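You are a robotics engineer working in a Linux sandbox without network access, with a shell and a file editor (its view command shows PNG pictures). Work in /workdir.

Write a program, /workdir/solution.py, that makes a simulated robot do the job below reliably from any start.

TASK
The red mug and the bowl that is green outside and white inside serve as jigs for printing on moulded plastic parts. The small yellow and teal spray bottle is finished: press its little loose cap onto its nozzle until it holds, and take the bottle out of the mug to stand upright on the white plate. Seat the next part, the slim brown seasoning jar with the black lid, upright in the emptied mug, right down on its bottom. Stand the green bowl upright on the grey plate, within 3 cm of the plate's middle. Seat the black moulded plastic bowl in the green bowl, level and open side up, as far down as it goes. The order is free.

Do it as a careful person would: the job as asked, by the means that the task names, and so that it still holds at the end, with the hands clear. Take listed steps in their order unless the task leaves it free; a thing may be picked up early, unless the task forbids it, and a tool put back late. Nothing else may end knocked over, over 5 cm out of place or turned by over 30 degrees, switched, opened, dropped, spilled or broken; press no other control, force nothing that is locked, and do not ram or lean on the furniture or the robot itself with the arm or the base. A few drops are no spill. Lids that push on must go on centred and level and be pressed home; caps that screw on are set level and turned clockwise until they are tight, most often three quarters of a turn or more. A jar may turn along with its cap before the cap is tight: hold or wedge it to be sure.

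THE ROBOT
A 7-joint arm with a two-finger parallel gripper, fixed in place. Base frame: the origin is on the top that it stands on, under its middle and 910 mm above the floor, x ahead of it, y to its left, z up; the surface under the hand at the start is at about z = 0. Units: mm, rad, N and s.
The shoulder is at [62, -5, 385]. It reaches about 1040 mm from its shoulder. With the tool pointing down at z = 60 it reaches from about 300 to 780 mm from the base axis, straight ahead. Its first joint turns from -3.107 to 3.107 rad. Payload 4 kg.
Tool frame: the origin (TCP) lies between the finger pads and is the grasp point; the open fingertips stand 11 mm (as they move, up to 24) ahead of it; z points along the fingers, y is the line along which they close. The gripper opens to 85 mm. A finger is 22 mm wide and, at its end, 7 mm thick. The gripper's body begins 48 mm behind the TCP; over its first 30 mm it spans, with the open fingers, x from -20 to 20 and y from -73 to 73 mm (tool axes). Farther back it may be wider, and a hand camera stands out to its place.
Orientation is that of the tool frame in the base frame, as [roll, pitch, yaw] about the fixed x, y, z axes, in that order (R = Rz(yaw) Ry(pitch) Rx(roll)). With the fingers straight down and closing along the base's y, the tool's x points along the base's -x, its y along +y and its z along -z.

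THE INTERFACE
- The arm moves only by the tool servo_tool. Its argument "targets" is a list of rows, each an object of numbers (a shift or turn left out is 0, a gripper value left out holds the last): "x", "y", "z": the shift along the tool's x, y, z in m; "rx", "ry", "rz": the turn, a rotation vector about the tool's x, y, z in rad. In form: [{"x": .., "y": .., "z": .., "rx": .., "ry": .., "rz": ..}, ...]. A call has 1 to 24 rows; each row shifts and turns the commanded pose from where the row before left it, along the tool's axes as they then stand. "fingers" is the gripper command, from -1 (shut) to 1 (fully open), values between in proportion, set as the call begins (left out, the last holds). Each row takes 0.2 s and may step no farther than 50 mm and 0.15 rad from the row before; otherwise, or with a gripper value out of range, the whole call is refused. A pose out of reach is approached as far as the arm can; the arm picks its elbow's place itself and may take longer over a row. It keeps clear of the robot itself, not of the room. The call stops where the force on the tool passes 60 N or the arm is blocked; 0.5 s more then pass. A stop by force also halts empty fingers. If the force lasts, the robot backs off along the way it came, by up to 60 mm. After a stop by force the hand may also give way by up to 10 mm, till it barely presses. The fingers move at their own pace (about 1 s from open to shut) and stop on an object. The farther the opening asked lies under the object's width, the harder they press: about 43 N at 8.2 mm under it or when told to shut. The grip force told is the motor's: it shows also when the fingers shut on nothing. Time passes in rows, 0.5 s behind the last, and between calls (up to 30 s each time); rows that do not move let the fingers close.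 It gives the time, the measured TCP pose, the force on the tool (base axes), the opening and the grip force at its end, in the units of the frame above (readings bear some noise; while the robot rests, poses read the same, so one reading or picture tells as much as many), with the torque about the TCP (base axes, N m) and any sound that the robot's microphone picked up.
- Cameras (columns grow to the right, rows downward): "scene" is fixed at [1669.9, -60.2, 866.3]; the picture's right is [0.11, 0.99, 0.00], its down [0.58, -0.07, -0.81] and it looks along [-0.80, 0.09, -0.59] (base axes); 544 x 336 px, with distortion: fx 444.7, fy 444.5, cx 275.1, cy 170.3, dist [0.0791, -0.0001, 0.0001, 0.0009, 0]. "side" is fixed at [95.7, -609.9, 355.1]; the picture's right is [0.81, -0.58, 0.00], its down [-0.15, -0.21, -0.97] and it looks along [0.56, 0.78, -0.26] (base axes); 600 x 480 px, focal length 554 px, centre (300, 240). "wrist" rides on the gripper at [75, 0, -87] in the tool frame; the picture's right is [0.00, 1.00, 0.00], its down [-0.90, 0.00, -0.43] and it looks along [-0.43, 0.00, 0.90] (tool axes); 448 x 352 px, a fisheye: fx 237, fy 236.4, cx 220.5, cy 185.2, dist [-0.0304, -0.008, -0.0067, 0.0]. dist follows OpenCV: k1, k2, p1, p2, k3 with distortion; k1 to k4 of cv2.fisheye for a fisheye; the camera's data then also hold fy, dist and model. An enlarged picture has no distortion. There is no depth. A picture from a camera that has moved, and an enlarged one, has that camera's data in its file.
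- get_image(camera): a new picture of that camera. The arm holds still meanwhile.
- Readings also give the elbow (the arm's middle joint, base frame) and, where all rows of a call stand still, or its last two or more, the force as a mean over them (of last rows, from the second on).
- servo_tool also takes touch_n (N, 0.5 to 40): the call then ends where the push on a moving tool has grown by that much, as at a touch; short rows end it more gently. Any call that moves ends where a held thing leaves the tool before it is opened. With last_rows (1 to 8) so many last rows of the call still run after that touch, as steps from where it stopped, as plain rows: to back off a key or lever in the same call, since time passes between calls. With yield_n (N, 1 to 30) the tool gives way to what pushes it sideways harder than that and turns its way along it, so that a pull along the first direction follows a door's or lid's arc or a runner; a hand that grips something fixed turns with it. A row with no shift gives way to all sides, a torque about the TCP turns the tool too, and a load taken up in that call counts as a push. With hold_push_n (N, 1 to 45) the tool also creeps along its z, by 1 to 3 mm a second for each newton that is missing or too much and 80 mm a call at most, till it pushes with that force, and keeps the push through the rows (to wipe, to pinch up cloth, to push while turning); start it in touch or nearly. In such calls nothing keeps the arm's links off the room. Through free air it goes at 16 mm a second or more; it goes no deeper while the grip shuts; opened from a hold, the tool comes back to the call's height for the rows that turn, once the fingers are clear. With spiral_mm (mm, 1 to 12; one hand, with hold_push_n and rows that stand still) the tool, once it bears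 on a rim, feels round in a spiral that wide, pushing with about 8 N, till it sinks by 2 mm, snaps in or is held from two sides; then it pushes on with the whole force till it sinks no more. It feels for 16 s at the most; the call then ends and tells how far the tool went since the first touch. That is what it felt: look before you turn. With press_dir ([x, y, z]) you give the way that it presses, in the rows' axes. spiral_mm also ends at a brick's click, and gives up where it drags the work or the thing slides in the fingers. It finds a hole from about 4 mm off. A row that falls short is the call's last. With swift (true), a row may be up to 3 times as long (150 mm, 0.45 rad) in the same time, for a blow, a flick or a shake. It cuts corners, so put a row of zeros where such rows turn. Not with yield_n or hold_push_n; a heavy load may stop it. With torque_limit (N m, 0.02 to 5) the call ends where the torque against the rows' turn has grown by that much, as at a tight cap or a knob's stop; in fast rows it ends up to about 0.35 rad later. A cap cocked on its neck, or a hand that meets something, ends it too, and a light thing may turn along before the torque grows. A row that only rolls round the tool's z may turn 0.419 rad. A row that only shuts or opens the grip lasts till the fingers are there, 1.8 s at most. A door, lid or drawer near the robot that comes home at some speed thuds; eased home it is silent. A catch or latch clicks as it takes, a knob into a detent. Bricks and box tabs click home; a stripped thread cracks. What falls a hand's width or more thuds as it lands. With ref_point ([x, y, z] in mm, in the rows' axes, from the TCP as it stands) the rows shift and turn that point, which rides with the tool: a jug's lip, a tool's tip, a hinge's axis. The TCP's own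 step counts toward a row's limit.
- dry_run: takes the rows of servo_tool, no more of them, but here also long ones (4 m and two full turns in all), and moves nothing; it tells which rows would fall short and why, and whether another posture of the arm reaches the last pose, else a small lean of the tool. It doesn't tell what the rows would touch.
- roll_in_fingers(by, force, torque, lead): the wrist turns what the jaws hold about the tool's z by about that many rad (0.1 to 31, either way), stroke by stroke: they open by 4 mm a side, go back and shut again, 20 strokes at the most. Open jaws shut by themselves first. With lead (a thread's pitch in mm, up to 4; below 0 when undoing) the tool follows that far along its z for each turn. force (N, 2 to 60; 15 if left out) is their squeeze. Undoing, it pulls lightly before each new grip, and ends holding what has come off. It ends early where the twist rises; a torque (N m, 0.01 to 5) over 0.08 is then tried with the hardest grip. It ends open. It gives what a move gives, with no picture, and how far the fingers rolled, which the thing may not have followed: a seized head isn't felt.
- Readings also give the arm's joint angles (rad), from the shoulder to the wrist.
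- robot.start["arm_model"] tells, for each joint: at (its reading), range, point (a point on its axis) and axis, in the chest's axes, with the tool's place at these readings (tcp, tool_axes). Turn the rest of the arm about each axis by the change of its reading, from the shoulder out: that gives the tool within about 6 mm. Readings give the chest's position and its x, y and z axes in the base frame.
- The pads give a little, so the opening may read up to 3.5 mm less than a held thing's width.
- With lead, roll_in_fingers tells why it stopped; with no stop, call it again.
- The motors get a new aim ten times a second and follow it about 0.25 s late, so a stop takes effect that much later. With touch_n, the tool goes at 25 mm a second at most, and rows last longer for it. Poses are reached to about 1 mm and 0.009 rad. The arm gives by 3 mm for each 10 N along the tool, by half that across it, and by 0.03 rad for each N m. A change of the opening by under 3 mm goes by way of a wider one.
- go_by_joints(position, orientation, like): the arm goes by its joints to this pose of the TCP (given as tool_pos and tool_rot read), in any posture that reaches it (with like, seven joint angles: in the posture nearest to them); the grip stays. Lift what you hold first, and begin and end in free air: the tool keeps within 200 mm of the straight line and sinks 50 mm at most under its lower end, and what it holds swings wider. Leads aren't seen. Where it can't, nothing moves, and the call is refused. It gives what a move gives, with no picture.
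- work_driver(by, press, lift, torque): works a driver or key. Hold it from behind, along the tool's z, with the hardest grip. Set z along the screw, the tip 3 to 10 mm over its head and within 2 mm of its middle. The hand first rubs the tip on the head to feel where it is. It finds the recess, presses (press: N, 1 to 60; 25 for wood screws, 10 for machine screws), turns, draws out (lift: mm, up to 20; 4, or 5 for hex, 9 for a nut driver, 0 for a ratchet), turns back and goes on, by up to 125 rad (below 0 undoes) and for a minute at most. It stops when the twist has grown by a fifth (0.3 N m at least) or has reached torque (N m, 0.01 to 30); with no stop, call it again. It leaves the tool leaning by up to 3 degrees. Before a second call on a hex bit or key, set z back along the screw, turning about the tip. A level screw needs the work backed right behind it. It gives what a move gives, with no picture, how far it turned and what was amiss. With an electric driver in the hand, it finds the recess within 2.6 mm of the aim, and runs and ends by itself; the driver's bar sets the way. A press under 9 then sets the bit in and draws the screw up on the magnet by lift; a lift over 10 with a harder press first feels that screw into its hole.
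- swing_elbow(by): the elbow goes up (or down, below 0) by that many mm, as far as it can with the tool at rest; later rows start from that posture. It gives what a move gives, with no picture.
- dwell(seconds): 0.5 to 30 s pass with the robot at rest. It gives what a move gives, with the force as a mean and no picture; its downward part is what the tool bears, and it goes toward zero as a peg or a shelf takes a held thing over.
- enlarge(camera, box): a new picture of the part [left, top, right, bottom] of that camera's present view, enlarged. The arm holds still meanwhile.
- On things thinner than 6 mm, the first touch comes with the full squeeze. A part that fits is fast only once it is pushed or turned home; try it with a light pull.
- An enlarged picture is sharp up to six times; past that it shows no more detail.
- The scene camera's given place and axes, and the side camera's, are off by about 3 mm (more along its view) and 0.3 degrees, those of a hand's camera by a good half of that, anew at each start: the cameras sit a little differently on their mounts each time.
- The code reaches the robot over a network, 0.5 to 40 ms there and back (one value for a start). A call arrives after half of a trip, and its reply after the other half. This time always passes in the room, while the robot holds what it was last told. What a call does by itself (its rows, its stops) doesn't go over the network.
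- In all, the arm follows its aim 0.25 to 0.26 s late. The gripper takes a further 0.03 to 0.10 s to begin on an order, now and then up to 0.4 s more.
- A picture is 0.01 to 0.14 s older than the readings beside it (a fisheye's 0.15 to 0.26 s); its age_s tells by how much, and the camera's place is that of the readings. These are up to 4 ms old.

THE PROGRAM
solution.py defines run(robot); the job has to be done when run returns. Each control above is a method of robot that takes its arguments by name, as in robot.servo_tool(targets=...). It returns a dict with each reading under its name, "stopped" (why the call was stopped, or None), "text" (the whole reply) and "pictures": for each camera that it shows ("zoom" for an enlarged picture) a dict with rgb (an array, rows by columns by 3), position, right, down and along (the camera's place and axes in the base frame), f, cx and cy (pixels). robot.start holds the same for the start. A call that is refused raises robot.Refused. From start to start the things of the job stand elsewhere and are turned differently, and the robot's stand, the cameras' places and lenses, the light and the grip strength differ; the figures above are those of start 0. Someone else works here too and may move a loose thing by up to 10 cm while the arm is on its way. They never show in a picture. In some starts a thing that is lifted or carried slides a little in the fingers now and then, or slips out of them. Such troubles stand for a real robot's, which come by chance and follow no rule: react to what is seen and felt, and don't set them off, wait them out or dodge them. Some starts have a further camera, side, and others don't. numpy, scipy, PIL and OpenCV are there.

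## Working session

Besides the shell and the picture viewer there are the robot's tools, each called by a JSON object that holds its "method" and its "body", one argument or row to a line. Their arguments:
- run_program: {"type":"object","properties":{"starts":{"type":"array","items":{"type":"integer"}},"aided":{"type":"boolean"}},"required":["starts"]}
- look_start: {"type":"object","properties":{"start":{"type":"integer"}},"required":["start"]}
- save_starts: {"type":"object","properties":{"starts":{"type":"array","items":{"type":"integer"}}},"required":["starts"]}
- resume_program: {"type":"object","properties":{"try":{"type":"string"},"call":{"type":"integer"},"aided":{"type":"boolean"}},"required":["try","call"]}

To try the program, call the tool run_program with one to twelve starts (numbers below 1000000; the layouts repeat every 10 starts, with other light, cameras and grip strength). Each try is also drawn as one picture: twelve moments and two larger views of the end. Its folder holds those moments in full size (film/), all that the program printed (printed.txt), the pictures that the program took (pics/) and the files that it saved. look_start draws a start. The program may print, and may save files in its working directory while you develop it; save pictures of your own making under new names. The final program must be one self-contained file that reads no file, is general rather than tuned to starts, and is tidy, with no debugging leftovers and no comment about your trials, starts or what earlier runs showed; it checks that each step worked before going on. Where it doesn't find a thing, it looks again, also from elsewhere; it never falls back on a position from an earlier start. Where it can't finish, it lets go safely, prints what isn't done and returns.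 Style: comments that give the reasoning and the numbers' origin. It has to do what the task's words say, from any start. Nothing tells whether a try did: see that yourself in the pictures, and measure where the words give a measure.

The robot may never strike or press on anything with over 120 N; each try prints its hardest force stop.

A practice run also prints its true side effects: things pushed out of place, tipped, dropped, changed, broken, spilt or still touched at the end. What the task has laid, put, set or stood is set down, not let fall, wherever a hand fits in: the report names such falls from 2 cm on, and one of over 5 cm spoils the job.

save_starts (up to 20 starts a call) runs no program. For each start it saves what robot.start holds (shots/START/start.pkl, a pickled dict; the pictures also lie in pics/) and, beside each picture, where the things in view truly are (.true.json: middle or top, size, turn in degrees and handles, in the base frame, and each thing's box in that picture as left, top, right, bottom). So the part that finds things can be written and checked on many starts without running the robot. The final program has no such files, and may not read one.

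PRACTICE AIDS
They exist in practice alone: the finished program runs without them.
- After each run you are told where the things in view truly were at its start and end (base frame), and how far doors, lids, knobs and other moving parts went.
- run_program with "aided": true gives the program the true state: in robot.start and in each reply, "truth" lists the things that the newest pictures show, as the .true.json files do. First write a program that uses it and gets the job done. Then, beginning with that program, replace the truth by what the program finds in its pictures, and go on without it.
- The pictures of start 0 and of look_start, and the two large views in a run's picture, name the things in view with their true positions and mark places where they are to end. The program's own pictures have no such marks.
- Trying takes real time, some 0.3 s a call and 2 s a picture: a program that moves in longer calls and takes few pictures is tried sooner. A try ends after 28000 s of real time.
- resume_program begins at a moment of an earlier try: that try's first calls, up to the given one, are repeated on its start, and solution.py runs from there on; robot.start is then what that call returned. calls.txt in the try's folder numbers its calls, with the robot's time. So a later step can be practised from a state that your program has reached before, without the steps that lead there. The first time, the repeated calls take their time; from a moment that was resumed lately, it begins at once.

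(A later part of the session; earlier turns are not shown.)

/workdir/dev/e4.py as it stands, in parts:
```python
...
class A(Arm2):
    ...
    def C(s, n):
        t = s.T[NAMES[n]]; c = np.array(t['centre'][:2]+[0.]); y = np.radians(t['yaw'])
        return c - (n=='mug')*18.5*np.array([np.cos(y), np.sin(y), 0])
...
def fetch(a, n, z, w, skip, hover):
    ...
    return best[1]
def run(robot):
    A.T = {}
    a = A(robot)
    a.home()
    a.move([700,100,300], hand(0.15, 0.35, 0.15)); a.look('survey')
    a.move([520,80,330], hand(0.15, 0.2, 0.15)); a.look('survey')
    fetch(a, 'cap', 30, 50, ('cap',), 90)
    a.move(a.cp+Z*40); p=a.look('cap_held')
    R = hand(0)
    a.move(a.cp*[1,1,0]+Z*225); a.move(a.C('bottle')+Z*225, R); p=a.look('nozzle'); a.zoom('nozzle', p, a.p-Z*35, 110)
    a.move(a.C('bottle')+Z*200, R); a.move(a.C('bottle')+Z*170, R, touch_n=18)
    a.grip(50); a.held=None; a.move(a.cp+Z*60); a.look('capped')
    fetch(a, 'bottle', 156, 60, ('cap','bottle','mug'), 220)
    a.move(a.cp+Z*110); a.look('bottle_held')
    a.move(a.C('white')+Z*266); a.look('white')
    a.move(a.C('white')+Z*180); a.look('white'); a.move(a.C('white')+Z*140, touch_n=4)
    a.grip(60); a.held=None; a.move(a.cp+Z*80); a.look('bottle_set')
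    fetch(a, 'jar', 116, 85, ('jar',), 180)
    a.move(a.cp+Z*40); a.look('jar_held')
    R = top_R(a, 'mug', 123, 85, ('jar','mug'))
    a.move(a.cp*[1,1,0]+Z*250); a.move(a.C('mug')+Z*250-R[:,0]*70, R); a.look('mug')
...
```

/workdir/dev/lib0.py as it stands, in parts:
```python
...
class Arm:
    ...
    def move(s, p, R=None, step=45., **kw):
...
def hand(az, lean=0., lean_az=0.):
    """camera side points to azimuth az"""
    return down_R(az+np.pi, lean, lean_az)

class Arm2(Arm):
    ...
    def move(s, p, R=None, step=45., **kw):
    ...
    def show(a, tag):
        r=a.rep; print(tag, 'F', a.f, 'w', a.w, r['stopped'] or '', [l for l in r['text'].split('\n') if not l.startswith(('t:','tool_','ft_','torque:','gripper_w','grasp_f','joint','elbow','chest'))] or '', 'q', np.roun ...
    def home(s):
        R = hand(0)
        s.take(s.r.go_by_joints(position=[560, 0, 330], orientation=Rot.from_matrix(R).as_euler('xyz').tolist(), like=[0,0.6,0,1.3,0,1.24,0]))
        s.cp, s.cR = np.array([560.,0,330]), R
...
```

View /workdir/pics/a.png

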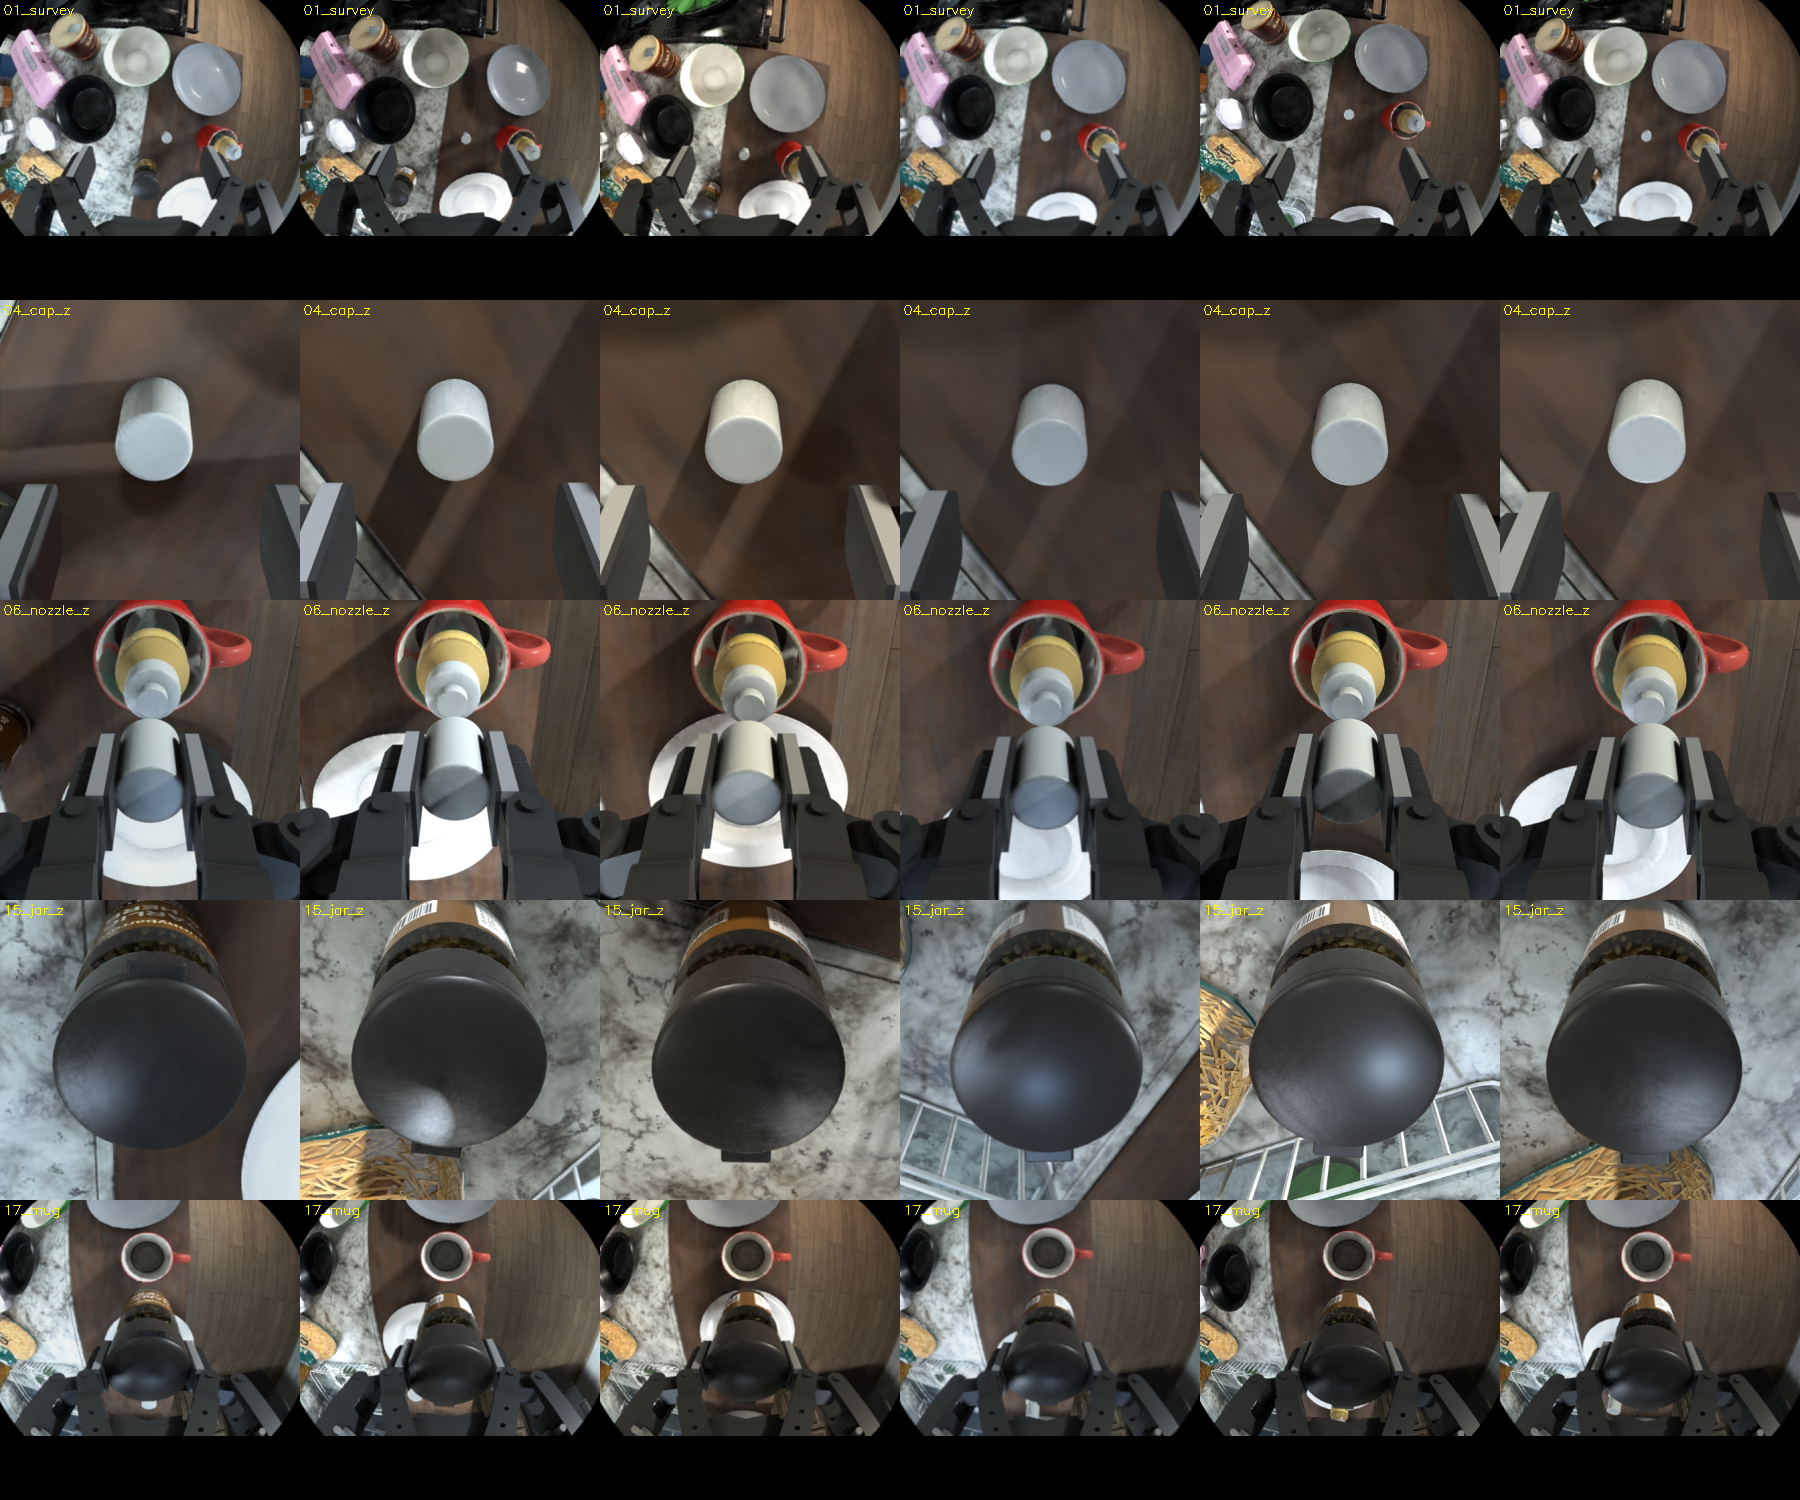

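```bash
cd /workdir/dev; python3 - <<'EOF'
s=open('e4.py').read()
s=s.replace("def run(robot):\n    A.T = {}","""import builtins
def print(*x):
    with open('log.txt','a') as f: builtins.print(*x, file=f)
class B(A):
    def look(s, name, cam='wrist'):
        if s.n == 0: A.look(s, name)
    def zoom(s, *a, **k): pass
    def take(s, rep):
        A.take(s, rep); h = getattr(s,'held',None)
        if h and 'tool_pos' in rep:
            v = s.R.T@(np.array(s.T[h]['centre'])-s.p); o = getattr(s,'was',None)
            if o is not None and o[0]==h and (np.linalg.norm(v-o[1])>2.9 or abs(o[2]-s.T[h]['tilt'])>4): print('   !!! SLID', h, o[1].round(), v.round(), o[2], s.T[h]['tilt'], s.w, rep['stopped'], s.p)
            s.was = (h, v, s.T[h]['tilt'])
        return rep
def run(robot):
    A.T = {}""")
s=s.replace("a = A(robot)\n    a.home()\n","a = B(robot)\n    a.home(); a.move([690,60,330], hand(0)); a.look('all')\n")
s=s.replace("a.move(a.C('bottle')+Z*200, R); a.move(a.C('bottle')+Z*170, R, touch_n=18)","""a.move(a.C('bottle')+Z*195, R)
    for i in range(3):
        e = a.C('bottle')-a.C('cap'); a.move(a.cp+e)
    a.move(a.cp-Z*12, touch_n=3)
    a.take(robot.servo_tool(targets=[{}]*5, hold_push_n=20, spiral_mm=4)); a.show('spiral %s' % a.p); print(a.rep['text'].split('chest axes')[-1], a.rep['stopped']); a.cp=a.p""")
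s=s.replace("fetch(a, 'bottle', 156,","fetch(a, 'bottle', 158,")
open('e6.py','w').write(s)
EOF
cat lib0.py e6.py > ../solution.py
```

```text
(no output)
```

{"method": "run_program", "body": {
  "starts": [31,32,33,34,35,36,37,38,39,40,1041,5042],
  "aided": true
}}

```text
start 31: the program ran to its end; ended at 115 s after 69 calls; force stops 0; side effects: none; picture: runs/009_start31/film.png
truly, at the start (base frame, mm): throat spray bottle middle [680.0, -20.0, 83.0], turned 0.0 degrees; small serving plate middle [499.0, -11.0, 13.0], turned -99.0 degrees; seasoning jar middle [528.0, 200.0, 63.0], turned -132.0 degrees; mug middle [680.0, -38.0, 48.0], turned -90.0 degrees; cereal bowl middle [850.0, 200.0, 34.0], turned 0.0 degrees; side plate middle [840.0, 10.0, 10.0], turned 0.0 degrees; black plastic bowl middle [712.0, 307.0, 30.0], turned 0.0 degrees; seasoning jar flip lid middle [528.0, 200.0, 130.0], turned to -0.0 degrees (shut 0.0, open 150.0); bag of shredded cheese middle [494.0, 438.0, 54.0]; clear salad tub middle [310.0, 317.0, 43.0], turned 95.0 degrees; spinach leaf middle [340.0, 313.0, 8.0], turned 90.0 degrees; crumpled clear bag middle [628.0, 437.0, 41.0]; spinach leaf middle [278.0, 246.0, 9.0], turned 21.0 degrees; spinach leaf middle [288.0, 398.0, 9.0], turned 160.0 degrees; lid middle [670.0, 100.0, 16.0], turned 0.0 degrees; short pepper oil bottle middle [319.0, 606.0, 126.0], turned 50.0 degrees
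truly, at the end (base frame, mm): throat spray bottle middle [499.0, -12.0, 82.0], turned 0.0 degrees; small serving plate middle [499.0, -11.0, 13.0], turned -98.0 degrees; seasoning jar middle [680.0, -20.0, 70.0], turned -87.0 degrees; mug middle [680.0, -38.0, 48.0], turned -90.0 degrees; cereal bowl middle [848.0, 11.0, 40.0], turned -39.0 degrees; side plate middle [840.0, 10.0, 10.0], turned 0.0 degrees; black plastic bowl middle [847.0, 12.0, 64.0], turned -45.0 degrees; lid middle [499.0, -12.0, 166.0], turned 29.0 degrees; seasoning jar flip lid middle [679.0, -20.0, 137.0], turned to -0.0 degrees (shut 0.0, open 150.0); spinach leaf middle [278.0, 246.0, 9.0], turned 21.0 degrees; spinach leaf middle [340.0, 313.0, 8.0], turned 90.0 degrees; clear salad tub middle [310.0, 317.0, 43.0], turned 95.0 degrees
truly, parts that move: seasoning jar flip lid turns from 0 (shut) to 150 (open) degrees: -0 at the start, -0 to -0 on the way, -0 at the end; salt canister spout turns from 0 (shut) to 60 (open) degrees: -0 at the start, -0 to -0 on the way, -0 at the end; egg carton lid turns from 0 (shut) to 165 (open) degrees: 6.9 at the start, 6.9 to 6.9 on the way, 6.9 at the end

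start 32: the program ran to its end; ended at 123 s after 69 calls; force stops 0; side effects: none; picture: runs/009_start32/film.png
truly, at the start (base frame, mm): throat spray bottle middle [730.0, -20.0, 83.0], turned 0.0 degrees; small serving plate middle [335.0, -17.0, 13.0], turned -172.0 degrees; seasoning jar middle [604.0, 231.0, 63.0], turned -104.0 degrees; mug middle [730.0, -38.0, 48.0], turned -90.0 degrees; cereal bowl middle [900.0, 200.0, 34.0], turned 0.0 degrees; side plate middle [890.0, 10.0, 10.0], turned 0.0 degrees; black plastic bowl middle [762.0, 307.0, 30.0], turned 0.0 degrees; seasoning jar flip lid middle [604.0, 231.0, 130.0], turned to -0.0 degrees (shut 0.0, open 150.0); lid middle [720.0, 100.0, 16.0], turned 0.0 degrees
truly, at the end (base frame, mm): throat spray bottle middle [337.0, -18.0, 82.0], turned 0.0 degrees; small serving plate middle [335.0, -17.0, 13.0], turned -171.0 degrees; seasoning jar middle [730.0, -19.0, 70.0], turned -81.0 degrees; mug middle [730.0, -38.0, 48.0], turned -90.0 degrees; cereal bowl middle [897.0, 10.0, 40.0], turned -42.0 degrees; side plate middle [890.0, 10.0, 10.0], turned 0.0 degrees; black plastic bowl middle [896.0, 10.0, 64.0], turned -40.0 degrees; lid middle [337.0, -18.0, 167.0], turned 23.0 degrees; seasoning jar flip lid middle [730.0, -19.0, 137.0], turned to 0.0 degrees (shut 0.0, open 150.0); spinach leaf middle [328.0, 246.0, 9.0], turned 21.0 degrees; clear salad tub middle [360.0, 317.0, 43.0], turned 95.0 degrees; spinach leaf middle [390.0, 313.0, 8.0], turned 90.0 degrees
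truly, parts that move: seasoning jar flip lid turns from 0 (shut) to 150 (open) degrees: -0 at the start, -0 to -0 on the way, 0 at the end; salt canister spout turns from 0 (shut) to 60 (open) degrees: -0 at the start, -0 to -0 on the way, -0 at the end; egg carton lid turns from 0 (shut) to 165 (open) degrees: 6.9 at the start, 6.9 to 6.9 on the way, 6.9 at the end

start 33: the program ran to its end; ended at 122 s after 69 calls; force stops 0; side effects: none; picture: runs/009_start33/film.png
truly, at the start (base frame, mm): throat spray bottle middle [680.0, -70.0, 83.0], turned 0.0 degrees; small serving plate middle [475.0, -20.0, 13.0], turned -91.0 degrees; seasoning jar middle [542.0, 189.0, 63.0], turned -143.0 degrees; mug middle [680.0, -88.0, 48.0], turned -90.0 degrees; cereal bowl middle [850.0, 150.0, 34.0], turned 0.0 degrees; side plate middle [849.0, -79.0, 10.0], turned 90.0 degrees; black plastic bowl middle [712.0, 257.0, 30.0], turned 0.0 degrees; seasoning jar flip lid middle [542.0, 189.0, 130.0], turned to -0.0 degrees (shut 0.0, open 150.0); lid middle [670.0, 50.0, 16.0], turned 0.0 degrees
truly, at the end (base frame, mm): throat spray bottle middle [477.0, -23.0, 82.0], turned 0.0 degrees; small serving plate middle [475.0, -20.0, 13.0], turned -91.0 degrees; seasoning jar middle [683.0, -67.0, 70.0], turned -99.0 degrees; mug middle [680.0, -88.0, 48.0], turned -90.0 degrees; cereal bowl middle [850.0, -73.0, 40.0], turned -54.0 degrees; side plate middle [849.0, -79.0, 10.0], turned 90.0 degrees; black plastic bowl middle [849.0, -72.0, 64.0], turned -50.0 degrees; lid middle [484.0, -23.0, 170.0], turned 30.0 degrees; seasoning jar flip lid middle [682.0, -67.0, 137.0], turned to -0.0 degrees (shut 0.0, open 150.0); spinach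 leaf middle [340.0, 263.0, 8.0], turned 90.0 degrees; clear salad tub middle [310.0, 267.0, 43.0], turned 95.0 degrees; bag of shredded cheese middle [494.0, 388.0, 54.0]; spinach leaf middle [278.0, 196.0, 9.0], turned 21.0 degrees; crumpled clear bag middle [628.0, 387.0, 41.0]
truly, parts that move: seasoning jar flip lid turns from 0 (shut) to 150 (open) degrees: -0 at the start, -0 to 0.1 on the way, -0 at the end; salt canister spout turns from 0 (shut) to 60 (open) degrees: -0 at the start, -0 to -0 on the way, -0 at the end; egg carton lid turns from 0 (shut) to 165 (open) degrees: 6.9 at the start, 6.9 to 6.9 on the way, 6.9 at the end

start 34: the program ran to its end; ended at 112 s after 69 calls; force stops 0; side effects: none; picture: runs/009_start34/film.png
truly, at the start (base frame, mm): throat spray bottle middle [630.0, -20.0, 83.0], turned 0.0 degrees; small serving plate middle [452.0, -18.0, 13.0], turned -180.0 degrees; seasoning jar middle [500.0, 175.0, 63.0], turned -167.0 degrees; mug middle [630.0, -38.0, 48.0], turned -90.0 degrees; cereal bowl middle [800.0, 200.0, 34.0], turned 0.0 degrees; side plate middle [790.0, 10.0, 10.0], turned 0.0 degrees; black plastic bowl middle [662.0, 307.0, 30.0], turned 0.0 degrees; seasoning jar flip lid middle [500.0, 175.0, 130.0], turned to -0.0 degrees (shut 0.0, open 150.0); lid middle [620.0, 100.0, 16.0], turned 0.0 degrees; bag of shredded cheese middle [444.0, 438.0, 54.0]; clear salad tub middle [260.0, 317.0, 43.0], turned 95.0 degrees; spinach leaf middle [290.0, 313.0, 8.0], turned 90.0 degrees; spinach leaf middle [228.0, 246.0, 9.0], turned 21.0 degrees; crumpled clear bag middle [578.0, 437.0, 41.0]
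truly, at the end (base frame, mm): throat spray bottle middle [453.0, -24.0, 82.0], turned 0.0 degrees; small serving plate middle [452.0, -18.0, 13.0], turned -180.0 degrees; seasoning jar middle [631.0, -11.0, 70.0], turned -92.0 degrees; mug middle [631.0, -34.0, 48.0], turned -91.0 degrees; cereal bowl middle [799.0, 8.0, 40.0], turned -52.0 degrees; side plate middle [790.0, 10.0, 10.0], turned 0.0 degrees; black plastic bowl middle [800.0, 8.0, 64.0], turned -48.0 degrees; lid middle [453.0, -24.0, 166.0], turned 29.0 degrees; seasoning jar flip lid middle [631.0, -11.0, 137.0], turned to -0.0 degrees (shut 0.0, open 150.0); salt canister spout middle [830.0, 329.0, 137.0], turned to -0.0 degrees (shut 0.0, open 60.0)
truly, parts that move: seasoning jar flip lid turns from 0 (shut) to 150 (open) degrees: -0 at the start, -0 to 0.1 on the way, -0 at the end; salt canister spout turns from 0 (shut) to 60 (open) degrees: -0 at the start, -0 to -0 on the way, -0 at the end; egg carton lid turns from 0 (shut) to 165 (open) degrees: 6.9 at the start, 6.9 to 6.9 on the way, 6.9 at the end

start 35: the program ran to its end; ended at 109 s after 69 calls; force stops 0; side effects: none; picture: runs/009_start35/film.png
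truly, at the start (base frame, mm): throat spray bottle middle [680.0, -20.0, 83.0], turned 0.0 degrees; small serving plate middle [409.0, 10.0, 13.0], turned 73.0 degrees; seasoning jar middle [503.0, 263.0, 63.0], turned -59.0 degrees; mug middle [680.0, -38.0, 48.0], turned -90.0 degrees; cereal bowl middle [850.0, 200.0, 34.0], turned 0.0 degrees; side plate middle [840.0, 10.0, 10.0], turned 0.0 degrees; black plastic bowl middle [712.0, 307.0, 30.0], turned 0.0 degrees; seasoning jar flip lid middle [503.0, 263.0, 130.0], turned to -0.0 degrees (shut 0.0, open 150.0); bag of shredded cheese middle [494.0, 438.0, 54.0]; clear salad tub middle [310.0, 317.0, 43.0], turned 95.0 degrees; spinach leaf middle [340.0, 313.0, 8.0], turned 90.0 degrees; spinach leaf middle [288.0, 398.0, 9.0], turned 160.0 degrees; spinach leaf middle [278.0, 246.0, 9.0], turned 21.0 degrees; short pepper oil bottle middle [319.0, 606.0, 126.0], turned 50.0 degrees; crumpled clear bag middle [628.0, 437.0, 41.0]; wide herb oil bottle middle [439.0, 659.0, 129.0], turned 50.0 degrees
truly, at the end (base frame, mm): throat spray bottle middle [407.0, 12.0, 82.0], turned 0.0 degrees; small serving plate middle [409.0, 10.0, 13.0], turned 73.0 degrees; seasoning jar middle [680.0, -21.0, 70.0], turned -88.0 degrees; mug middle [680.0, -38.0, 48.0], turned -90.0 degrees; cereal bowl middle [847.0, 10.0, 40.0], turned -41.0 degrees; side plate middle [840.0, 10.0, 10.0], turned 0.0 degrees; black plastic bowl middle [846.0, 10.0, 64.0], turned -44.0 degrees; lid middle [407.0, 12.0, 166.0], turned 29.0 degrees; seasoning jar flip lid middle [679.0, -21.0, 137.0], turned to -0.0 degrees (shut 0.0, open 150.0); spinach leaf middle [278.0, 246.0, 9.0], turned 21.0 degrees; spinach leaf middle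 [340.0, 313.0, 8.0], turned 90.0 degrees; clear salad tub middle [310.0, 317.0, 43.0], turned 95.0 degrees
truly, parts that move: seasoning jar flip lid turns from 0 (shut) to 150 (open) degrees: -0 at the start, -0 to -0 on the way, -0 at the end; salt canister spout turns from 0 (shut) to 60 (open) degrees: -0 at the start, -0 to -0 on the way, -0 at the end; egg carton lid turns from 0 (shut) to 165 (open) degrees: 6.9 at the start, 6.9 to 6.9 on the way, 6.9 at the end

start 36: the program ran to its end; ended at 127 s after 69 calls; force stops 0; side effects: none; picture: runs/009_start36/film.png
truly, at the start (base frame, mm): throat spray bottle middle [730.0, -20.0, 83.0], turned 0.0 degrees; small serving plate middle [361.0, 8.0, 13.0], turned -170.0 degrees; seasoning jar middle [542.0, 266.0, 63.0], turned -110.0 degrees; mug middle [730.0, -38.0, 48.0], turned -90.0 degrees; cereal bowl middle [900.0, 200.0, 34.0], turned 0.0 degrees; side plate middle [890.0, 10.0, 10.0], turned 0.0 degrees; black plastic bowl middle [716.0, 263.0, 30.0], turned 89.0 degrees; clear salad tub middle [360.0, 317.0, 43.0], turned 95.0 degrees; spinach leaf middle [338.0, 398.0, 9.0], turned 160.0 degrees; seasoning jar flip lid middle [542.0, 266.0, 130.0], turned to -0.0 degrees (shut 0.0, open 150.0); spinach leaf middle [390.0, 313.0, 8.0], turned 90.0 degrees; spinach leaf middle [328.0, 246.0, 9.0], turned 21.0 degrees; short pepper oil bottle middle [369.0, 606.0, 126.0], turned 50.0 degrees; bag of shredded cheese middle [544.0, 438.0, 54.0]; tall pepper oil bottle middle [354.0, 686.0, 173.0], turned 50.0 degrees; wide herb oil bottle middle [489.0, 659.0, 129.0], turned 50.0 degrees
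truly, at the end (base frame, mm): throat spray bottle middle [362.0, 8.0, 82.0], turned 0.0 degrees; small serving plate middle [361.0, 8.0, 13.0], turned -170.0 degrees; seasoning jar middle [730.0, -21.0, 70.0], turned -95.0 degrees; mug middle [730.0, -38.0, 48.0], turned -90.0 degrees; cereal bowl middle [894.0, 11.0, 40.0], turned -39.0 degrees; side plate middle [890.0, 10.0, 10.0], turned 0.0 degrees; black plastic bowl middle [892.0, 11.0, 64.0], turned 45.0 degrees; lid middle [362.0, 7.0, 167.0], turned 30.0 degrees; seasoning jar flip lid middle [730.0, -21.0, 137.0], turned to -0.0 degrees (shut 0.0, open 150.0); spinach leaf middle [328.0, 246.0, 9.0], turned 21.0 degrees; clear salad tub middle [360.0, 317.0, 43.0], turned 95.0 degrees; spinach leaf middle [390.0, 313.0, 8.0], turned 90.0 degrees
truly, parts that move: seasoning jar flip lid turns from 0 (shut) to 150 (open) degrees: -0 at the start, -0 to -0 on the way, -0 at the end; salt canister spout turns from 0 (shut) to 60 (open) degrees: -0 at the start, -0 to -0 on the way, -0 at the end

start 37: the program ran to its end; ended at 123 s after 69 calls; force stops 0; side effects: none; picture: runs/009_start37/film.png
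truly, at the start (base frame, mm): throat spray bottle middle [680.0, -20.0, 83.0], turned 0.0 degrees; small serving plate middle [442.0, 39.0, 13.0], turned 92.0 degrees; seasoning jar middle [536.0, 235.0, 63.0], turned -150.0 degrees; mug middle [680.0, -38.0, 48.0], turned -90.0 degrees; cereal bowl middle [850.0, 200.0, 34.0], turned 0.0 degrees; side plate middle [840.0, 10.0, 10.0], turned 0.0 degrees; black plastic bowl middle [712.0, 307.0, 30.0], turned 0.0 degrees; seasoning jar flip lid middle [536.0, 235.0, 130.0], turned to -0.0 degrees (shut 0.0, open 150.0); lid middle [670.0, 100.0, 16.0], turned 0.0 degrees
truly, at the end (base frame, mm): throat spray bottle middle [443.0, 45.0, 82.0], turned 0.0 degrees; small serving plate middle [442.0, 39.0, 13.0], turned 92.0 degrees; seasoning jar middle [663.0, -26.0, 70.0], turned -89.0 degrees; mug middle [671.0, -41.0, 48.0], turned -79.0 degrees; cereal bowl middle [847.0, 4.0, 40.0], turned -36.0 degrees; side plate middle [840.0, 10.0, 10.0], turned 0.0 degrees; black plastic bowl middle [846.0, 5.0, 64.0], turned -34.0 degrees; lid middle [443.0, 45.0, 166.0], turned 28.0 degrees; seasoning jar flip lid middle [663.0, -26.0, 137.0], turned to -0.0 degrees (shut 0.0, open 150.0); spinach leaf middle [278.0, 246.0, 9.0], turned 21.0 degrees; spinach leaf middle [340.0, 313.0, 8.0], turned 90.0 degrees; clear salad tub middle [310.0, 317.0, 43.0], turned 95.0 degrees
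truly, parts that move: seasoning jar flip lid turns from 0 (shut) to 150 (open) degrees: -0 at the start, -0 to -0 on the way, -0 at the end; salt canister spout turns from 0 (shut) to 60 (open) degrees: -0 at the start, -0 to -0 on the way, -0 at the end; egg carton lid turns from 0 (shut) to 165 (open) degrees: 6.9 at the start, 6.9 to 6.9 on the way, 6.9 at the end

start 38: the program ran to its end; ended at 119 s after 69 calls; force stops 0; side effects: none; picture: runs/009_start38/film.png
truly, at the start (base frame, mm): throat spray bottle middle [680.0, -20.0, 83.0], turned 0.0 degrees; small serving plate middle [510.0, 10.0, 13.0], turned 0.0 degrees; seasoning jar middle [531.0, 176.0, 63.0], turned 128.0 degrees; mug middle [680.0, -38.0, 48.0], turned -90.0 degrees; cereal bowl middle [850.0, 200.0, 34.0], turned 0.0 degrees; side plate middle [840.0, 10.0, 10.0], turned 0.0 degrees; black plastic bowl middle [712.0, 307.0, 30.0], turned 0.0 degrees; clear salad tub middle [310.0, 317.0, 43.0], turned 95.0 degrees; spinach leaf middle [288.0, 398.0, 9.0], turned 160.0 degrees; spinach leaf middle [340.0, 313.0, 8.0], turned 90.0 degrees; short pepper oil bottle middle [319.0, 606.0, 126.0], turned 50.0 degrees; seasoning jar flip lid middle [531.0, 176.0, 130.0], turned to -0.0 degrees (shut 0.0, open 150.0); spinach leaf middle [278.0, 246.0, 9.0], turned 21.0 degrees; bag of shredded cheese middle [494.0, 438.0, 54.0]; tall pepper oil bottle middle [304.0, 686.0, 173.0], turned 50.0 degrees
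truly, at the end (base frame, mm): throat spray bottle middle [508.0, -32.0, 82.0], turned 2.0 degrees; small serving plate middle [510.0, 10.0, 13.0], turned 0.0 degrees; seasoning jar middle [679.0, -21.0, 70.0], turned 99.0 degrees; mug middle [680.0, -38.0, 48.0], turned -90.0 degrees; cereal bowl middle [851.0, 10.0, 40.0], turned -40.0 degrees; side plate middle [840.0, 10.0, 10.0], turned 0.0 degrees; black plastic bowl middle [849.0, 10.0, 64.0], turned -41.0 degrees; lid middle [507.0, -32.0, 167.0], turned 18.0 degrees; seasoning jar flip lid middle [680.0, -21.0, 137.0], turned to -0.0 degrees (shut 0.0, open 150.0); spinach leaf middle [278.0, 246.0, 9.0], turned 21.0 degrees; spinach leaf middle [340.0, 313.0, 8.0], turned 90.0 degrees; clear salad tub middle [310.0, 317.0, 43.0], turned 95.0 degrees
truly, parts that move: seasoning jar flip lid turns from 0 (shut) to 150 (open) degrees: -0 at the start, -0 to -0 on the way, -0 at the end; salt canister spout turns from 0 (shut) to 60 (open) degrees: -0 at the start, -0 to -0 on the way, -0 at the end; egg carton lid turns from 0 (shut) to 165 (open) degrees: 6.9 at the start, 6.9 to 6.9 on the way, 6.9 at the end

start 39: the program ran to its end; ended at 122 s after 69 calls; force stops 0; side effects: none; picture: runs/009_start39/film.png
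truly, at the start (base frame, mm): throat spray bottle middle [730.0, -20.0, 83.0], turned 0.0 degrees; small serving plate middle [494.0, 1.0, 13.0], turned -177.0 degrees; seasoning jar middle [544.0, 177.0, 63.0], turned 126.0 degrees; mug middle [730.0, -38.0, 48.0], turned -90.0 degrees; cereal bowl middle [900.0, 200.0, 34.0], turned 0.0 degrees; side plate middle [890.0, 10.0, 10.0], turned 0.0 degrees; black plastic bowl middle [719.0, 253.0, 30.0], turned 4.0 degrees
truly, at the end (base frame, mm): throat spray bottle middle [495.0, 0.0, 82.0], turned 0.0 degrees; small serving plate middle [494.0, 1.0, 13.0], turned -177.0 degrees; seasoning jar middle [732.0, -20.0, 70.0], turned 99.0 degrees; mug middle [730.0, -38.0, 48.0], turned -90.0 degrees; cereal bowl middle [898.0, 12.0, 40.0], turned -55.0 degrees; side plate middle [890.0, 10.0, 10.0], turned 0.0 degrees; black plastic bowl middle [897.0, 11.0, 64.0], turned -33.0 degrees; lid middle [499.0, -1.0, 170.0], turned 41.0 degrees; seasoning jar flip lid middle [733.0, -20.0, 137.0], turned to 0.0 degrees (shut 0.0, open 150.0); spinach leaf middle [328.0, 246.0, 9.0], turned 21.0 degrees; clear salad tub middle [360.0, 317.0, 43.0], turned 95.0 degrees; spinach leaf middle [390.0, 313.0, 8.0], turned 90.0 degrees
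truly, parts that move: seasoning jar flip lid turns from 0 (shut) to 150 (open) degrees: -0 at the start, -0 to -0 on the way, 0 at the end; salt canister spout turns from 0 (shut) to 60 (open) degrees: -0 at the start, -0 to -0 on the way, -0 at the end

start 40: the program ran to its end; ended at 120 s after 69 calls; force stops 0; side effects: none; picture: runs/009_start40/film.png
truly, at the start (base frame, mm): throat spray bottle middle [680.0, -70.0, 83.0], turned 0.0 degrees; small serving plate middle [464.0, -74.0, 13.0], turned 4.0 degrees; seasoning jar middle [582.0, 88.0, 63.0], turned 87.0 degrees; mug middle [680.0, -88.0, 48.0], turned -90.0 degrees; cereal bowl middle [850.0, 150.0, 34.0], turned 0.0 degrees; side plate middle [840.0, -40.0, 10.0], turned 0.0 degrees; black plastic bowl middle [712.0, 257.0, 30.0], turned 0.0 degrees; seasoning jar flip lid middle [582.0, 88.0, 130.0], turned to -0.0 degrees (shut 0.0, open 150.0); clear salad tub middle [310.0, 267.0, 43.0], turned 95.0 degrees; spinach leaf middle [340.0, 263.0, 8.0], turned 90.0 degrees; bag of shredded cheese middle [494.0, 388.0, 54.0]; spinach leaf middle [278.0, 196.0, 9.0], turned 21.0 degrees
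truly, at the end (base frame, mm): throat spray bottle middle [465.0, -70.0, 82.0], turned 0.0 degrees; small serving plate middle [464.0, -74.0, 13.0], turned 4.0 degrees; seasoning jar middle [687.0, -79.0, 70.0], turned 84.0 degrees; mug middle [685.0, -93.0, 48.0], turned -92.0 degrees; cereal bowl middle [841.0, -37.0, 40.0], turned -43.0 degrees; side plate middle [840.0, -40.0, 10.0], turned 0.0 degrees; black plastic bowl middle [839.0, -37.0, 64.0], turned -33.0 degrees; lid middle [465.0, -70.0, 167.0], turned -31.0 degrees; seasoning jar flip lid middle [688.0, -79.0, 137.0], turned to -0.0 degrees (shut 0.0, open 150.0); spinach leaf middle [340.0, 263.0, 8.0], turned 90.0 degrees; clear salad tub middle [310.0, 267.0, 43.0], turned 95.0 degrees; bag of shredded cheese middle [494.0, 388.0, 54.0]; spinach leaf middle [278.0, 196.0, 9.0], turned 21.0 degrees; crumpled clear bag middle [628.0, 387.0, 41.0]
truly, parts that move: seasoning jar flip lid turns from 0 (shut) to 150 (open) degrees: -0 at the start, -0 to 0.1 on the way, -0 at the end; salt canister spout turns from 0 (shut) to 60 (open) degrees: -0 at the start, -0 to -0 on the way, -0 at the end; egg carton lid turns from 0 (shut) to 165 (open) degrees: 6.9 at the start, 6.9 to 6.9 on the way, 6.9 at the end

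start 1041: the program ran to its end; ended at 122 s after 69 calls; force stops 0; side effects: none; picture: runs/009_start1041/film.png
truly, at the start (base frame, mm): throat spray bottle middle [680.0, -20.0, 83.0], turned 0.0 degrees; small serving plate middle [499.0, -11.0, 13.0], turned -99.0 degrees; seasoning jar middle [528.0, 200.0, 63.0], turned -132.0 degrees; mug middle [680.0, -38.0, 48.0], turned -90.0 degrees; cereal bowl middle [850.0, 200.0, 34.0], turned 0.0 degrees; side plate middle [840.0, 10.0, 10.0], turned 0.0 degrees; black plastic bowl middle [712.0, 307.0, 30.0], turned 0.0 degrees; seasoning jar flip lid middle [528.0, 200.0, 130.0], turned to -0.0 degrees (shut 0.0, open 150.0); lid middle [670.0, 100.0, 16.0], turned 0.0 degrees
truly, at the end (base frame, mm): throat spray bottle middle [498.0, -9.0, 82.0], turned 0.0 degrees; small serving plate middle [499.0, -11.0, 13.0], turned -99.0 degrees; seasoning jar middle [679.0, -21.0, 70.0], turned -86.0 degrees; mug middle [680.0, -38.0, 48.0], turned -90.0 degrees; cereal bowl middle [847.0, 10.0, 40.0], turned -42.0 degrees; side plate middle [840.0, 10.0, 10.0], turned 0.0 degrees; black plastic bowl middle [846.0, 11.0, 64.0], turned -45.0 degrees; lid middle [498.0, -9.0, 167.0], turned 25.0 degrees; seasoning jar flip lid middle [679.0, -21.0, 137.0], turned to -0.0 degrees (shut 0.0, open 150.0); spinach leaf middle [278.0, 246.0, 9.0], turned 21.0 degrees; spinach leaf middle [340.0, 313.0, 8.0], turned 90.0 degrees; clear salad tub middle [310.0, 317.0, 43.0], turned 95.0 degrees
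truly, parts that move: seasoning jar flip lid turns from 0 (shut) to 150 (open) degrees: -0 at the start, -0 to -0 on the way, -0 at the end; salt canister spout turns from 0 (shut) to 60 (open) degrees: -0 at the start, -0 to -0 on the way, -0 at the end; egg carton lid turns from 0 (shut) to 165 (open) degrees: 6.9 at the start, 6.9 to 6.9 on the way, 6.9 at the end

start 5042: the program ran to its end; ended at 124 s after 69 calls; force stops 0; side effects: none; picture: runs/009_start5042/film.png
truly, at the start (base frame, mm): throat spray bottle middle [730.0, -20.0, 83.0], turned 0.0 degrees; small serving plate middle [335.0, -17.0, 13.0], turned -172.0 degrees; seasoning jar middle [604.0, 231.0, 63.0], turned -104.0 degrees; mug middle [730.0, -38.0, 48.0], turned -90.0 degrees; cereal bowl middle [900.0, 200.0, 34.0], turned 0.0 degrees; side plate middle [890.0, 10.0, 10.0], turned 0.0 degrees; black plastic bowl middle [762.0, 307.0, 30.0], turned 0.0 degrees; seasoning jar flip lid middle [604.0, 231.0, 130.0], turned to -0.0 degrees (shut 0.0, open 150.0); lid middle [720.0, 100.0, 16.0], turned 0.0 degrees; spinach leaf middle [328.0, 246.0, 9.0], turned 21.0 degrees
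truly, at the end (base frame, mm): throat spray bottle middle [326.0, -17.0, 82.0], turned 0.0 degrees; small serving plate middle [335.0, -17.0, 13.0], turned -171.0 degrees; seasoning jar middle [730.0, -21.0, 70.0], turned -87.0 degrees; mug middle [730.0, -38.0, 48.0], turned -90.0 degrees; cereal bowl middle [887.0, 14.0, 40.0], turned -40.0 degrees; side plate middle [890.0, 10.0, 10.0], turned 0.0 degrees; black plastic bowl middle [683.0, 277.0, 30.0], turned -4.0 degrees; seasoning jar flip lid middle [730.0, -21.0, 137.0], turned to -0.0 degrees (shut 0.0, open 150.0); lid middle [326.0, -17.0, 166.0], turned 29.0 degrees
truly, parts that move: seasoning jar flip lid turns from 0 (shut) to 150 (open) degrees: -0 at the start, -0 to -0 on the way, -0 at the end; salt canister spout turns from 0 (shut) to 60 (open) degrees: -0 at the start, -0 to -0 on the way, -0 at the end; egg carton lid turns from 0 (shut) to 165 (open) degrees: 6.9 at the start, 6.9 to 6.9 on the way, 6.9 at the end
```

```bash
cd /workdir; for d in runs/009*; do echo $d; grep -E "MOVED|SLID|Error|^spiral" $d/log.txt | grep -v "MOVED black.*30.0\] 1 t\|MOVED cereal.*40.0\] 0 t" | cut -c1-220; done; grep -A6 ^spiral runs/009_start31/log.txt | cut -c1-400
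```

```text
runs/009_start1041
spiral [681.8 -20.4 182.5] F [-0.9  1.   8.5] w 24.0   inhand [ 0. -0. 15.] tilt 0
   !!! SLID cereal bowl [ 0. 61. 53.] [ 1. 63. 50.] 4 0 11.7 stopped in row 2: the force on the tool changed by as much as was asked; the commanded pose now lies on the row's line, as far along as the tool got [775.9  46
runs/009_start31
spiral [680.9 -21.1 181.1] F [ 0.  -0.4  1.1] w 23.8 stopped in row 5: it sank and bears again, or is held from two sides;  ['heard: snap'] inhand [ 0.  0. 14.] tilt 0
runs/009_start32
spiral [732.7 -20.6 181.4] F [-1.3  0.5  7.9] w 24.0   inhand [-1.  0. 13.] tilt 0
   !!! SLID cereal bowl [ 1. 61. 55.] [ 1. 63. 52.] 4 0 11.0 stopped in row 2: the force on the tool changed by as much as was asked; the commanded pose now lies on the row's line, as far along as the tool got [824.1  45
runs/009_start33
spiral [682.5 -70.2 187.1] F [-1.4 -0.2  8.2] w 23.8   inhand [ 0. -0. 12.] tilt 0
   !!! SLID lid [ 0. -0. 12.] [ 6. -0. 17.] 0 27 50.0 None [682.4 -70.2 187. ]
   !!! SLID cereal bowl [-0. 62. 50.] [-0. 56. 50.] 3 0 29.6 None [796.4 -27.   73.4]
runs/009_start34
spiral [634.9 -22.  179.9] F [-0.5  0.7 -0.4] w 24.2 stopped in row 5: it sank and bears again, or is held from two sides;  ['heard: snap'] inhand [-1.  0. 13.] tilt 2
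   !!! SLID lid [-1.  0. 13.] [-5. -2. 13.] 2 0 50.4 None [634.9 -22.  179.8]
   !!! SLID cereal bowl [ 1. 61. 57.] [ 0. 64. 53.] 5 0 10.9 stopped in row 2: the force on the tool changed by as much as was asked; the commanded pose now lies on the row's line, as far along as the tool got [730.1  59
   !!! SLID black plastic bowl [-2. 61. 71.] [-1. 66. 63.] 4 4 5.2 stopped in row 2: the force on the tool changed by as much as was asked; the commanded pose now lies on the row's line, as far along as the tool got [724
runs/009_start35
spiral [681.6 -20.6 180.1] F [-0.6 -0.8  1.3] w 23.8 stopped in row 5: it sank and bears again, or is held from two sides;  ['heard: snap'] inhand [ 1.  0. 13.] tilt 1
   !!! SLID cereal bowl [-1. 61. 53.] [ 1. 63. 50.] 5 0 11.2 stopped in row 2: the force on the tool changed by as much as was asked; the commanded pose now lies on the row's line, as far along as the tool got [775.4  47
   !!! MOVED black plastic bowl [712.0, 307.0, 30.0] [719.0, 310.0, 30.0] 0 t 94.9 tool [650.  277.   72.8]
runs/009_start36
spiral [729.8 -20.1 180.9] F [0.4 0.7 9.1] w 24.0   inhand [ 0. -0. 14.] tilt 0
runs/009_start37
spiral [680.6 -19.2 181.5] F [-1.1 -0.3  0.3] w 24.2 stopped in row 5: it sank and bears again, or is held from two sides;  ['heard: snap'] inhand [ 1. -0. 14.] tilt 1
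   !!! MOVED mug [680.0, -38.0, 48.0] [673.0, -40.0, 48.0] 0 t 77.9 tool [677.6 -24.9 138.6]
   !!! SLID seasoning jar [-7.  1. 51.] [-10.   1.  52.] 3 0 85.2 None [672.7 -25.2 121.7]
runs/009_start38
   !!! SLID lid [ 1.  0. 15.] [ 1.  0. 11.] 0 0 23.9 None [668.1 102.8 226.5]
spiral [679.8 -19.1 179.3] F [-1.7 -0.4  7.9] w 23.9   inhand [ 1. -0. 12.] tilt 0
   !!! SLID throat spray bottle [-1.  1. 71.] [-0. 24. 68.] 1 10 60.0 None [507.3  10.  153.4]
   !!! MOVED throat spray bottle [507.0, -14.0, 85.0] [507.0, -29.0, 83.0] 2 t 60.9 tool [509.1   9.3 234.9]
   !!! MOVED lid [506.0, 2.0, 168.0] [507.0, -26.0, 167.0] 2 t 60.9 tool [509.1   9.3 234.9]
   !!! SLID cereal bowl [ 2. 61. 58.] [ 1. 62. 54.] 4 0 10.3 stopped in row 2: the force on the tool changed by as much as was asked; the commanded pose now lies on the row's line, as far along as the tool got [777.3  45
runs/009_start39
spiral [731.8 -20.7 188.7] F [-0.2 -0.5  6.5] w 24.0   inhand [ 0. -1. 14.] tilt 0
   !!! SLID lid [ 0. -1. 14.] [ 4.  1. 18.] 0 19 49.9 None [731.5 -20.9 188.7]
   !!! SLID black plastic bowl [ 3. 60. 61.] [ 2. 59. 69.] 4 5 2.8 None [822.6  33.9 157.5]
   !!! SLID black plastic bowl [ 2. 59. 69.] [ 2. 62. 65.] 5 2 3.1 stopped in row 2: the force on the tool changed by as much as was asked; the commanded pose now lies on the row's line, as far along as the tool got [824
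   !!! SLID black plastic bowl [ 2. 62. 65.] [ 1. 64. 62.] 2 2 29.9 None [823.4  35.3 107.8]
runs/009_start40
spiral [679.6 -71.  181.5] F [-1.7  1.5  7. ] w 23.6   inhand [ 1. -0. 15.] tilt 0
runs/009_start5042
spiral [732.2 -21.8 178.4] F [-0.6 -1.1  0.9] w 24.0 stopped in row 5: it sank and bears again, or is held from two sides;  ['heard: snap'] inhand [-0.  0. 11.] tilt 1
   !!! SLID throat spray bottle [-2.  1. 74.] [-4. -0. 79.] 1 2 30.7 None [334.9 -16.  270.9]
   !!! SLID throat spray bottle [-4. -0. 79.] [-7. -1. 79.] 2 0 59.7 None [334.6 -18.2 161.1]
   !!! SLID black plastic bowl [  0. -50. 116.] [ 44. -56. 120.] 1 0 0.0 stopped in row 3: the held thing left the tool; the commanded pose is now the measured one [719.5 241.5 160.2]
   !!! SLID black plastic bowl [ 44. -56. 120.] [ 148. -147.   45.] 0 0 0.0 None [853.3 175.6 108.9]
spiral [680.9 -21.1 181.1] F [ 0.  -0.4  1.1] w 23.8 stopped in row 5: it sank and bears again, or is held from two sides;  ['heard: snap'] inhand [ 0.  0. 14.] tilt 0
: [[1.0, 0.0, 0.0], [0.0, 1.0, 0.0], [0.0, 0.0, 1.0]]
heard: snap
stopped in row 5: it sank and bears again, or is held from two sides; the commanded pose is now the measured one stopped in row 5: it sank and bears again, or is held from two sides; the commanded pose is now the measured one
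grip 50 50.2 0.0 [ 0.7 -0.2 -0.4] [0.01, 0.0, 0.0] [680.9 -21.1 180.9]
move [680.9 -21.1 241.1] err [-0.3 -0.4 -2.6] rot [ 0.009 -0.004  0.005] F [-0.5  1.  -0.5] w 50.2   
move [680.9 -21.1 241.1] err [ 0.  -0.5 -2.5] rot [ 0.009 -0.004  0.005] F [ 0.8 -0.2  0.1] w 50.2   
```

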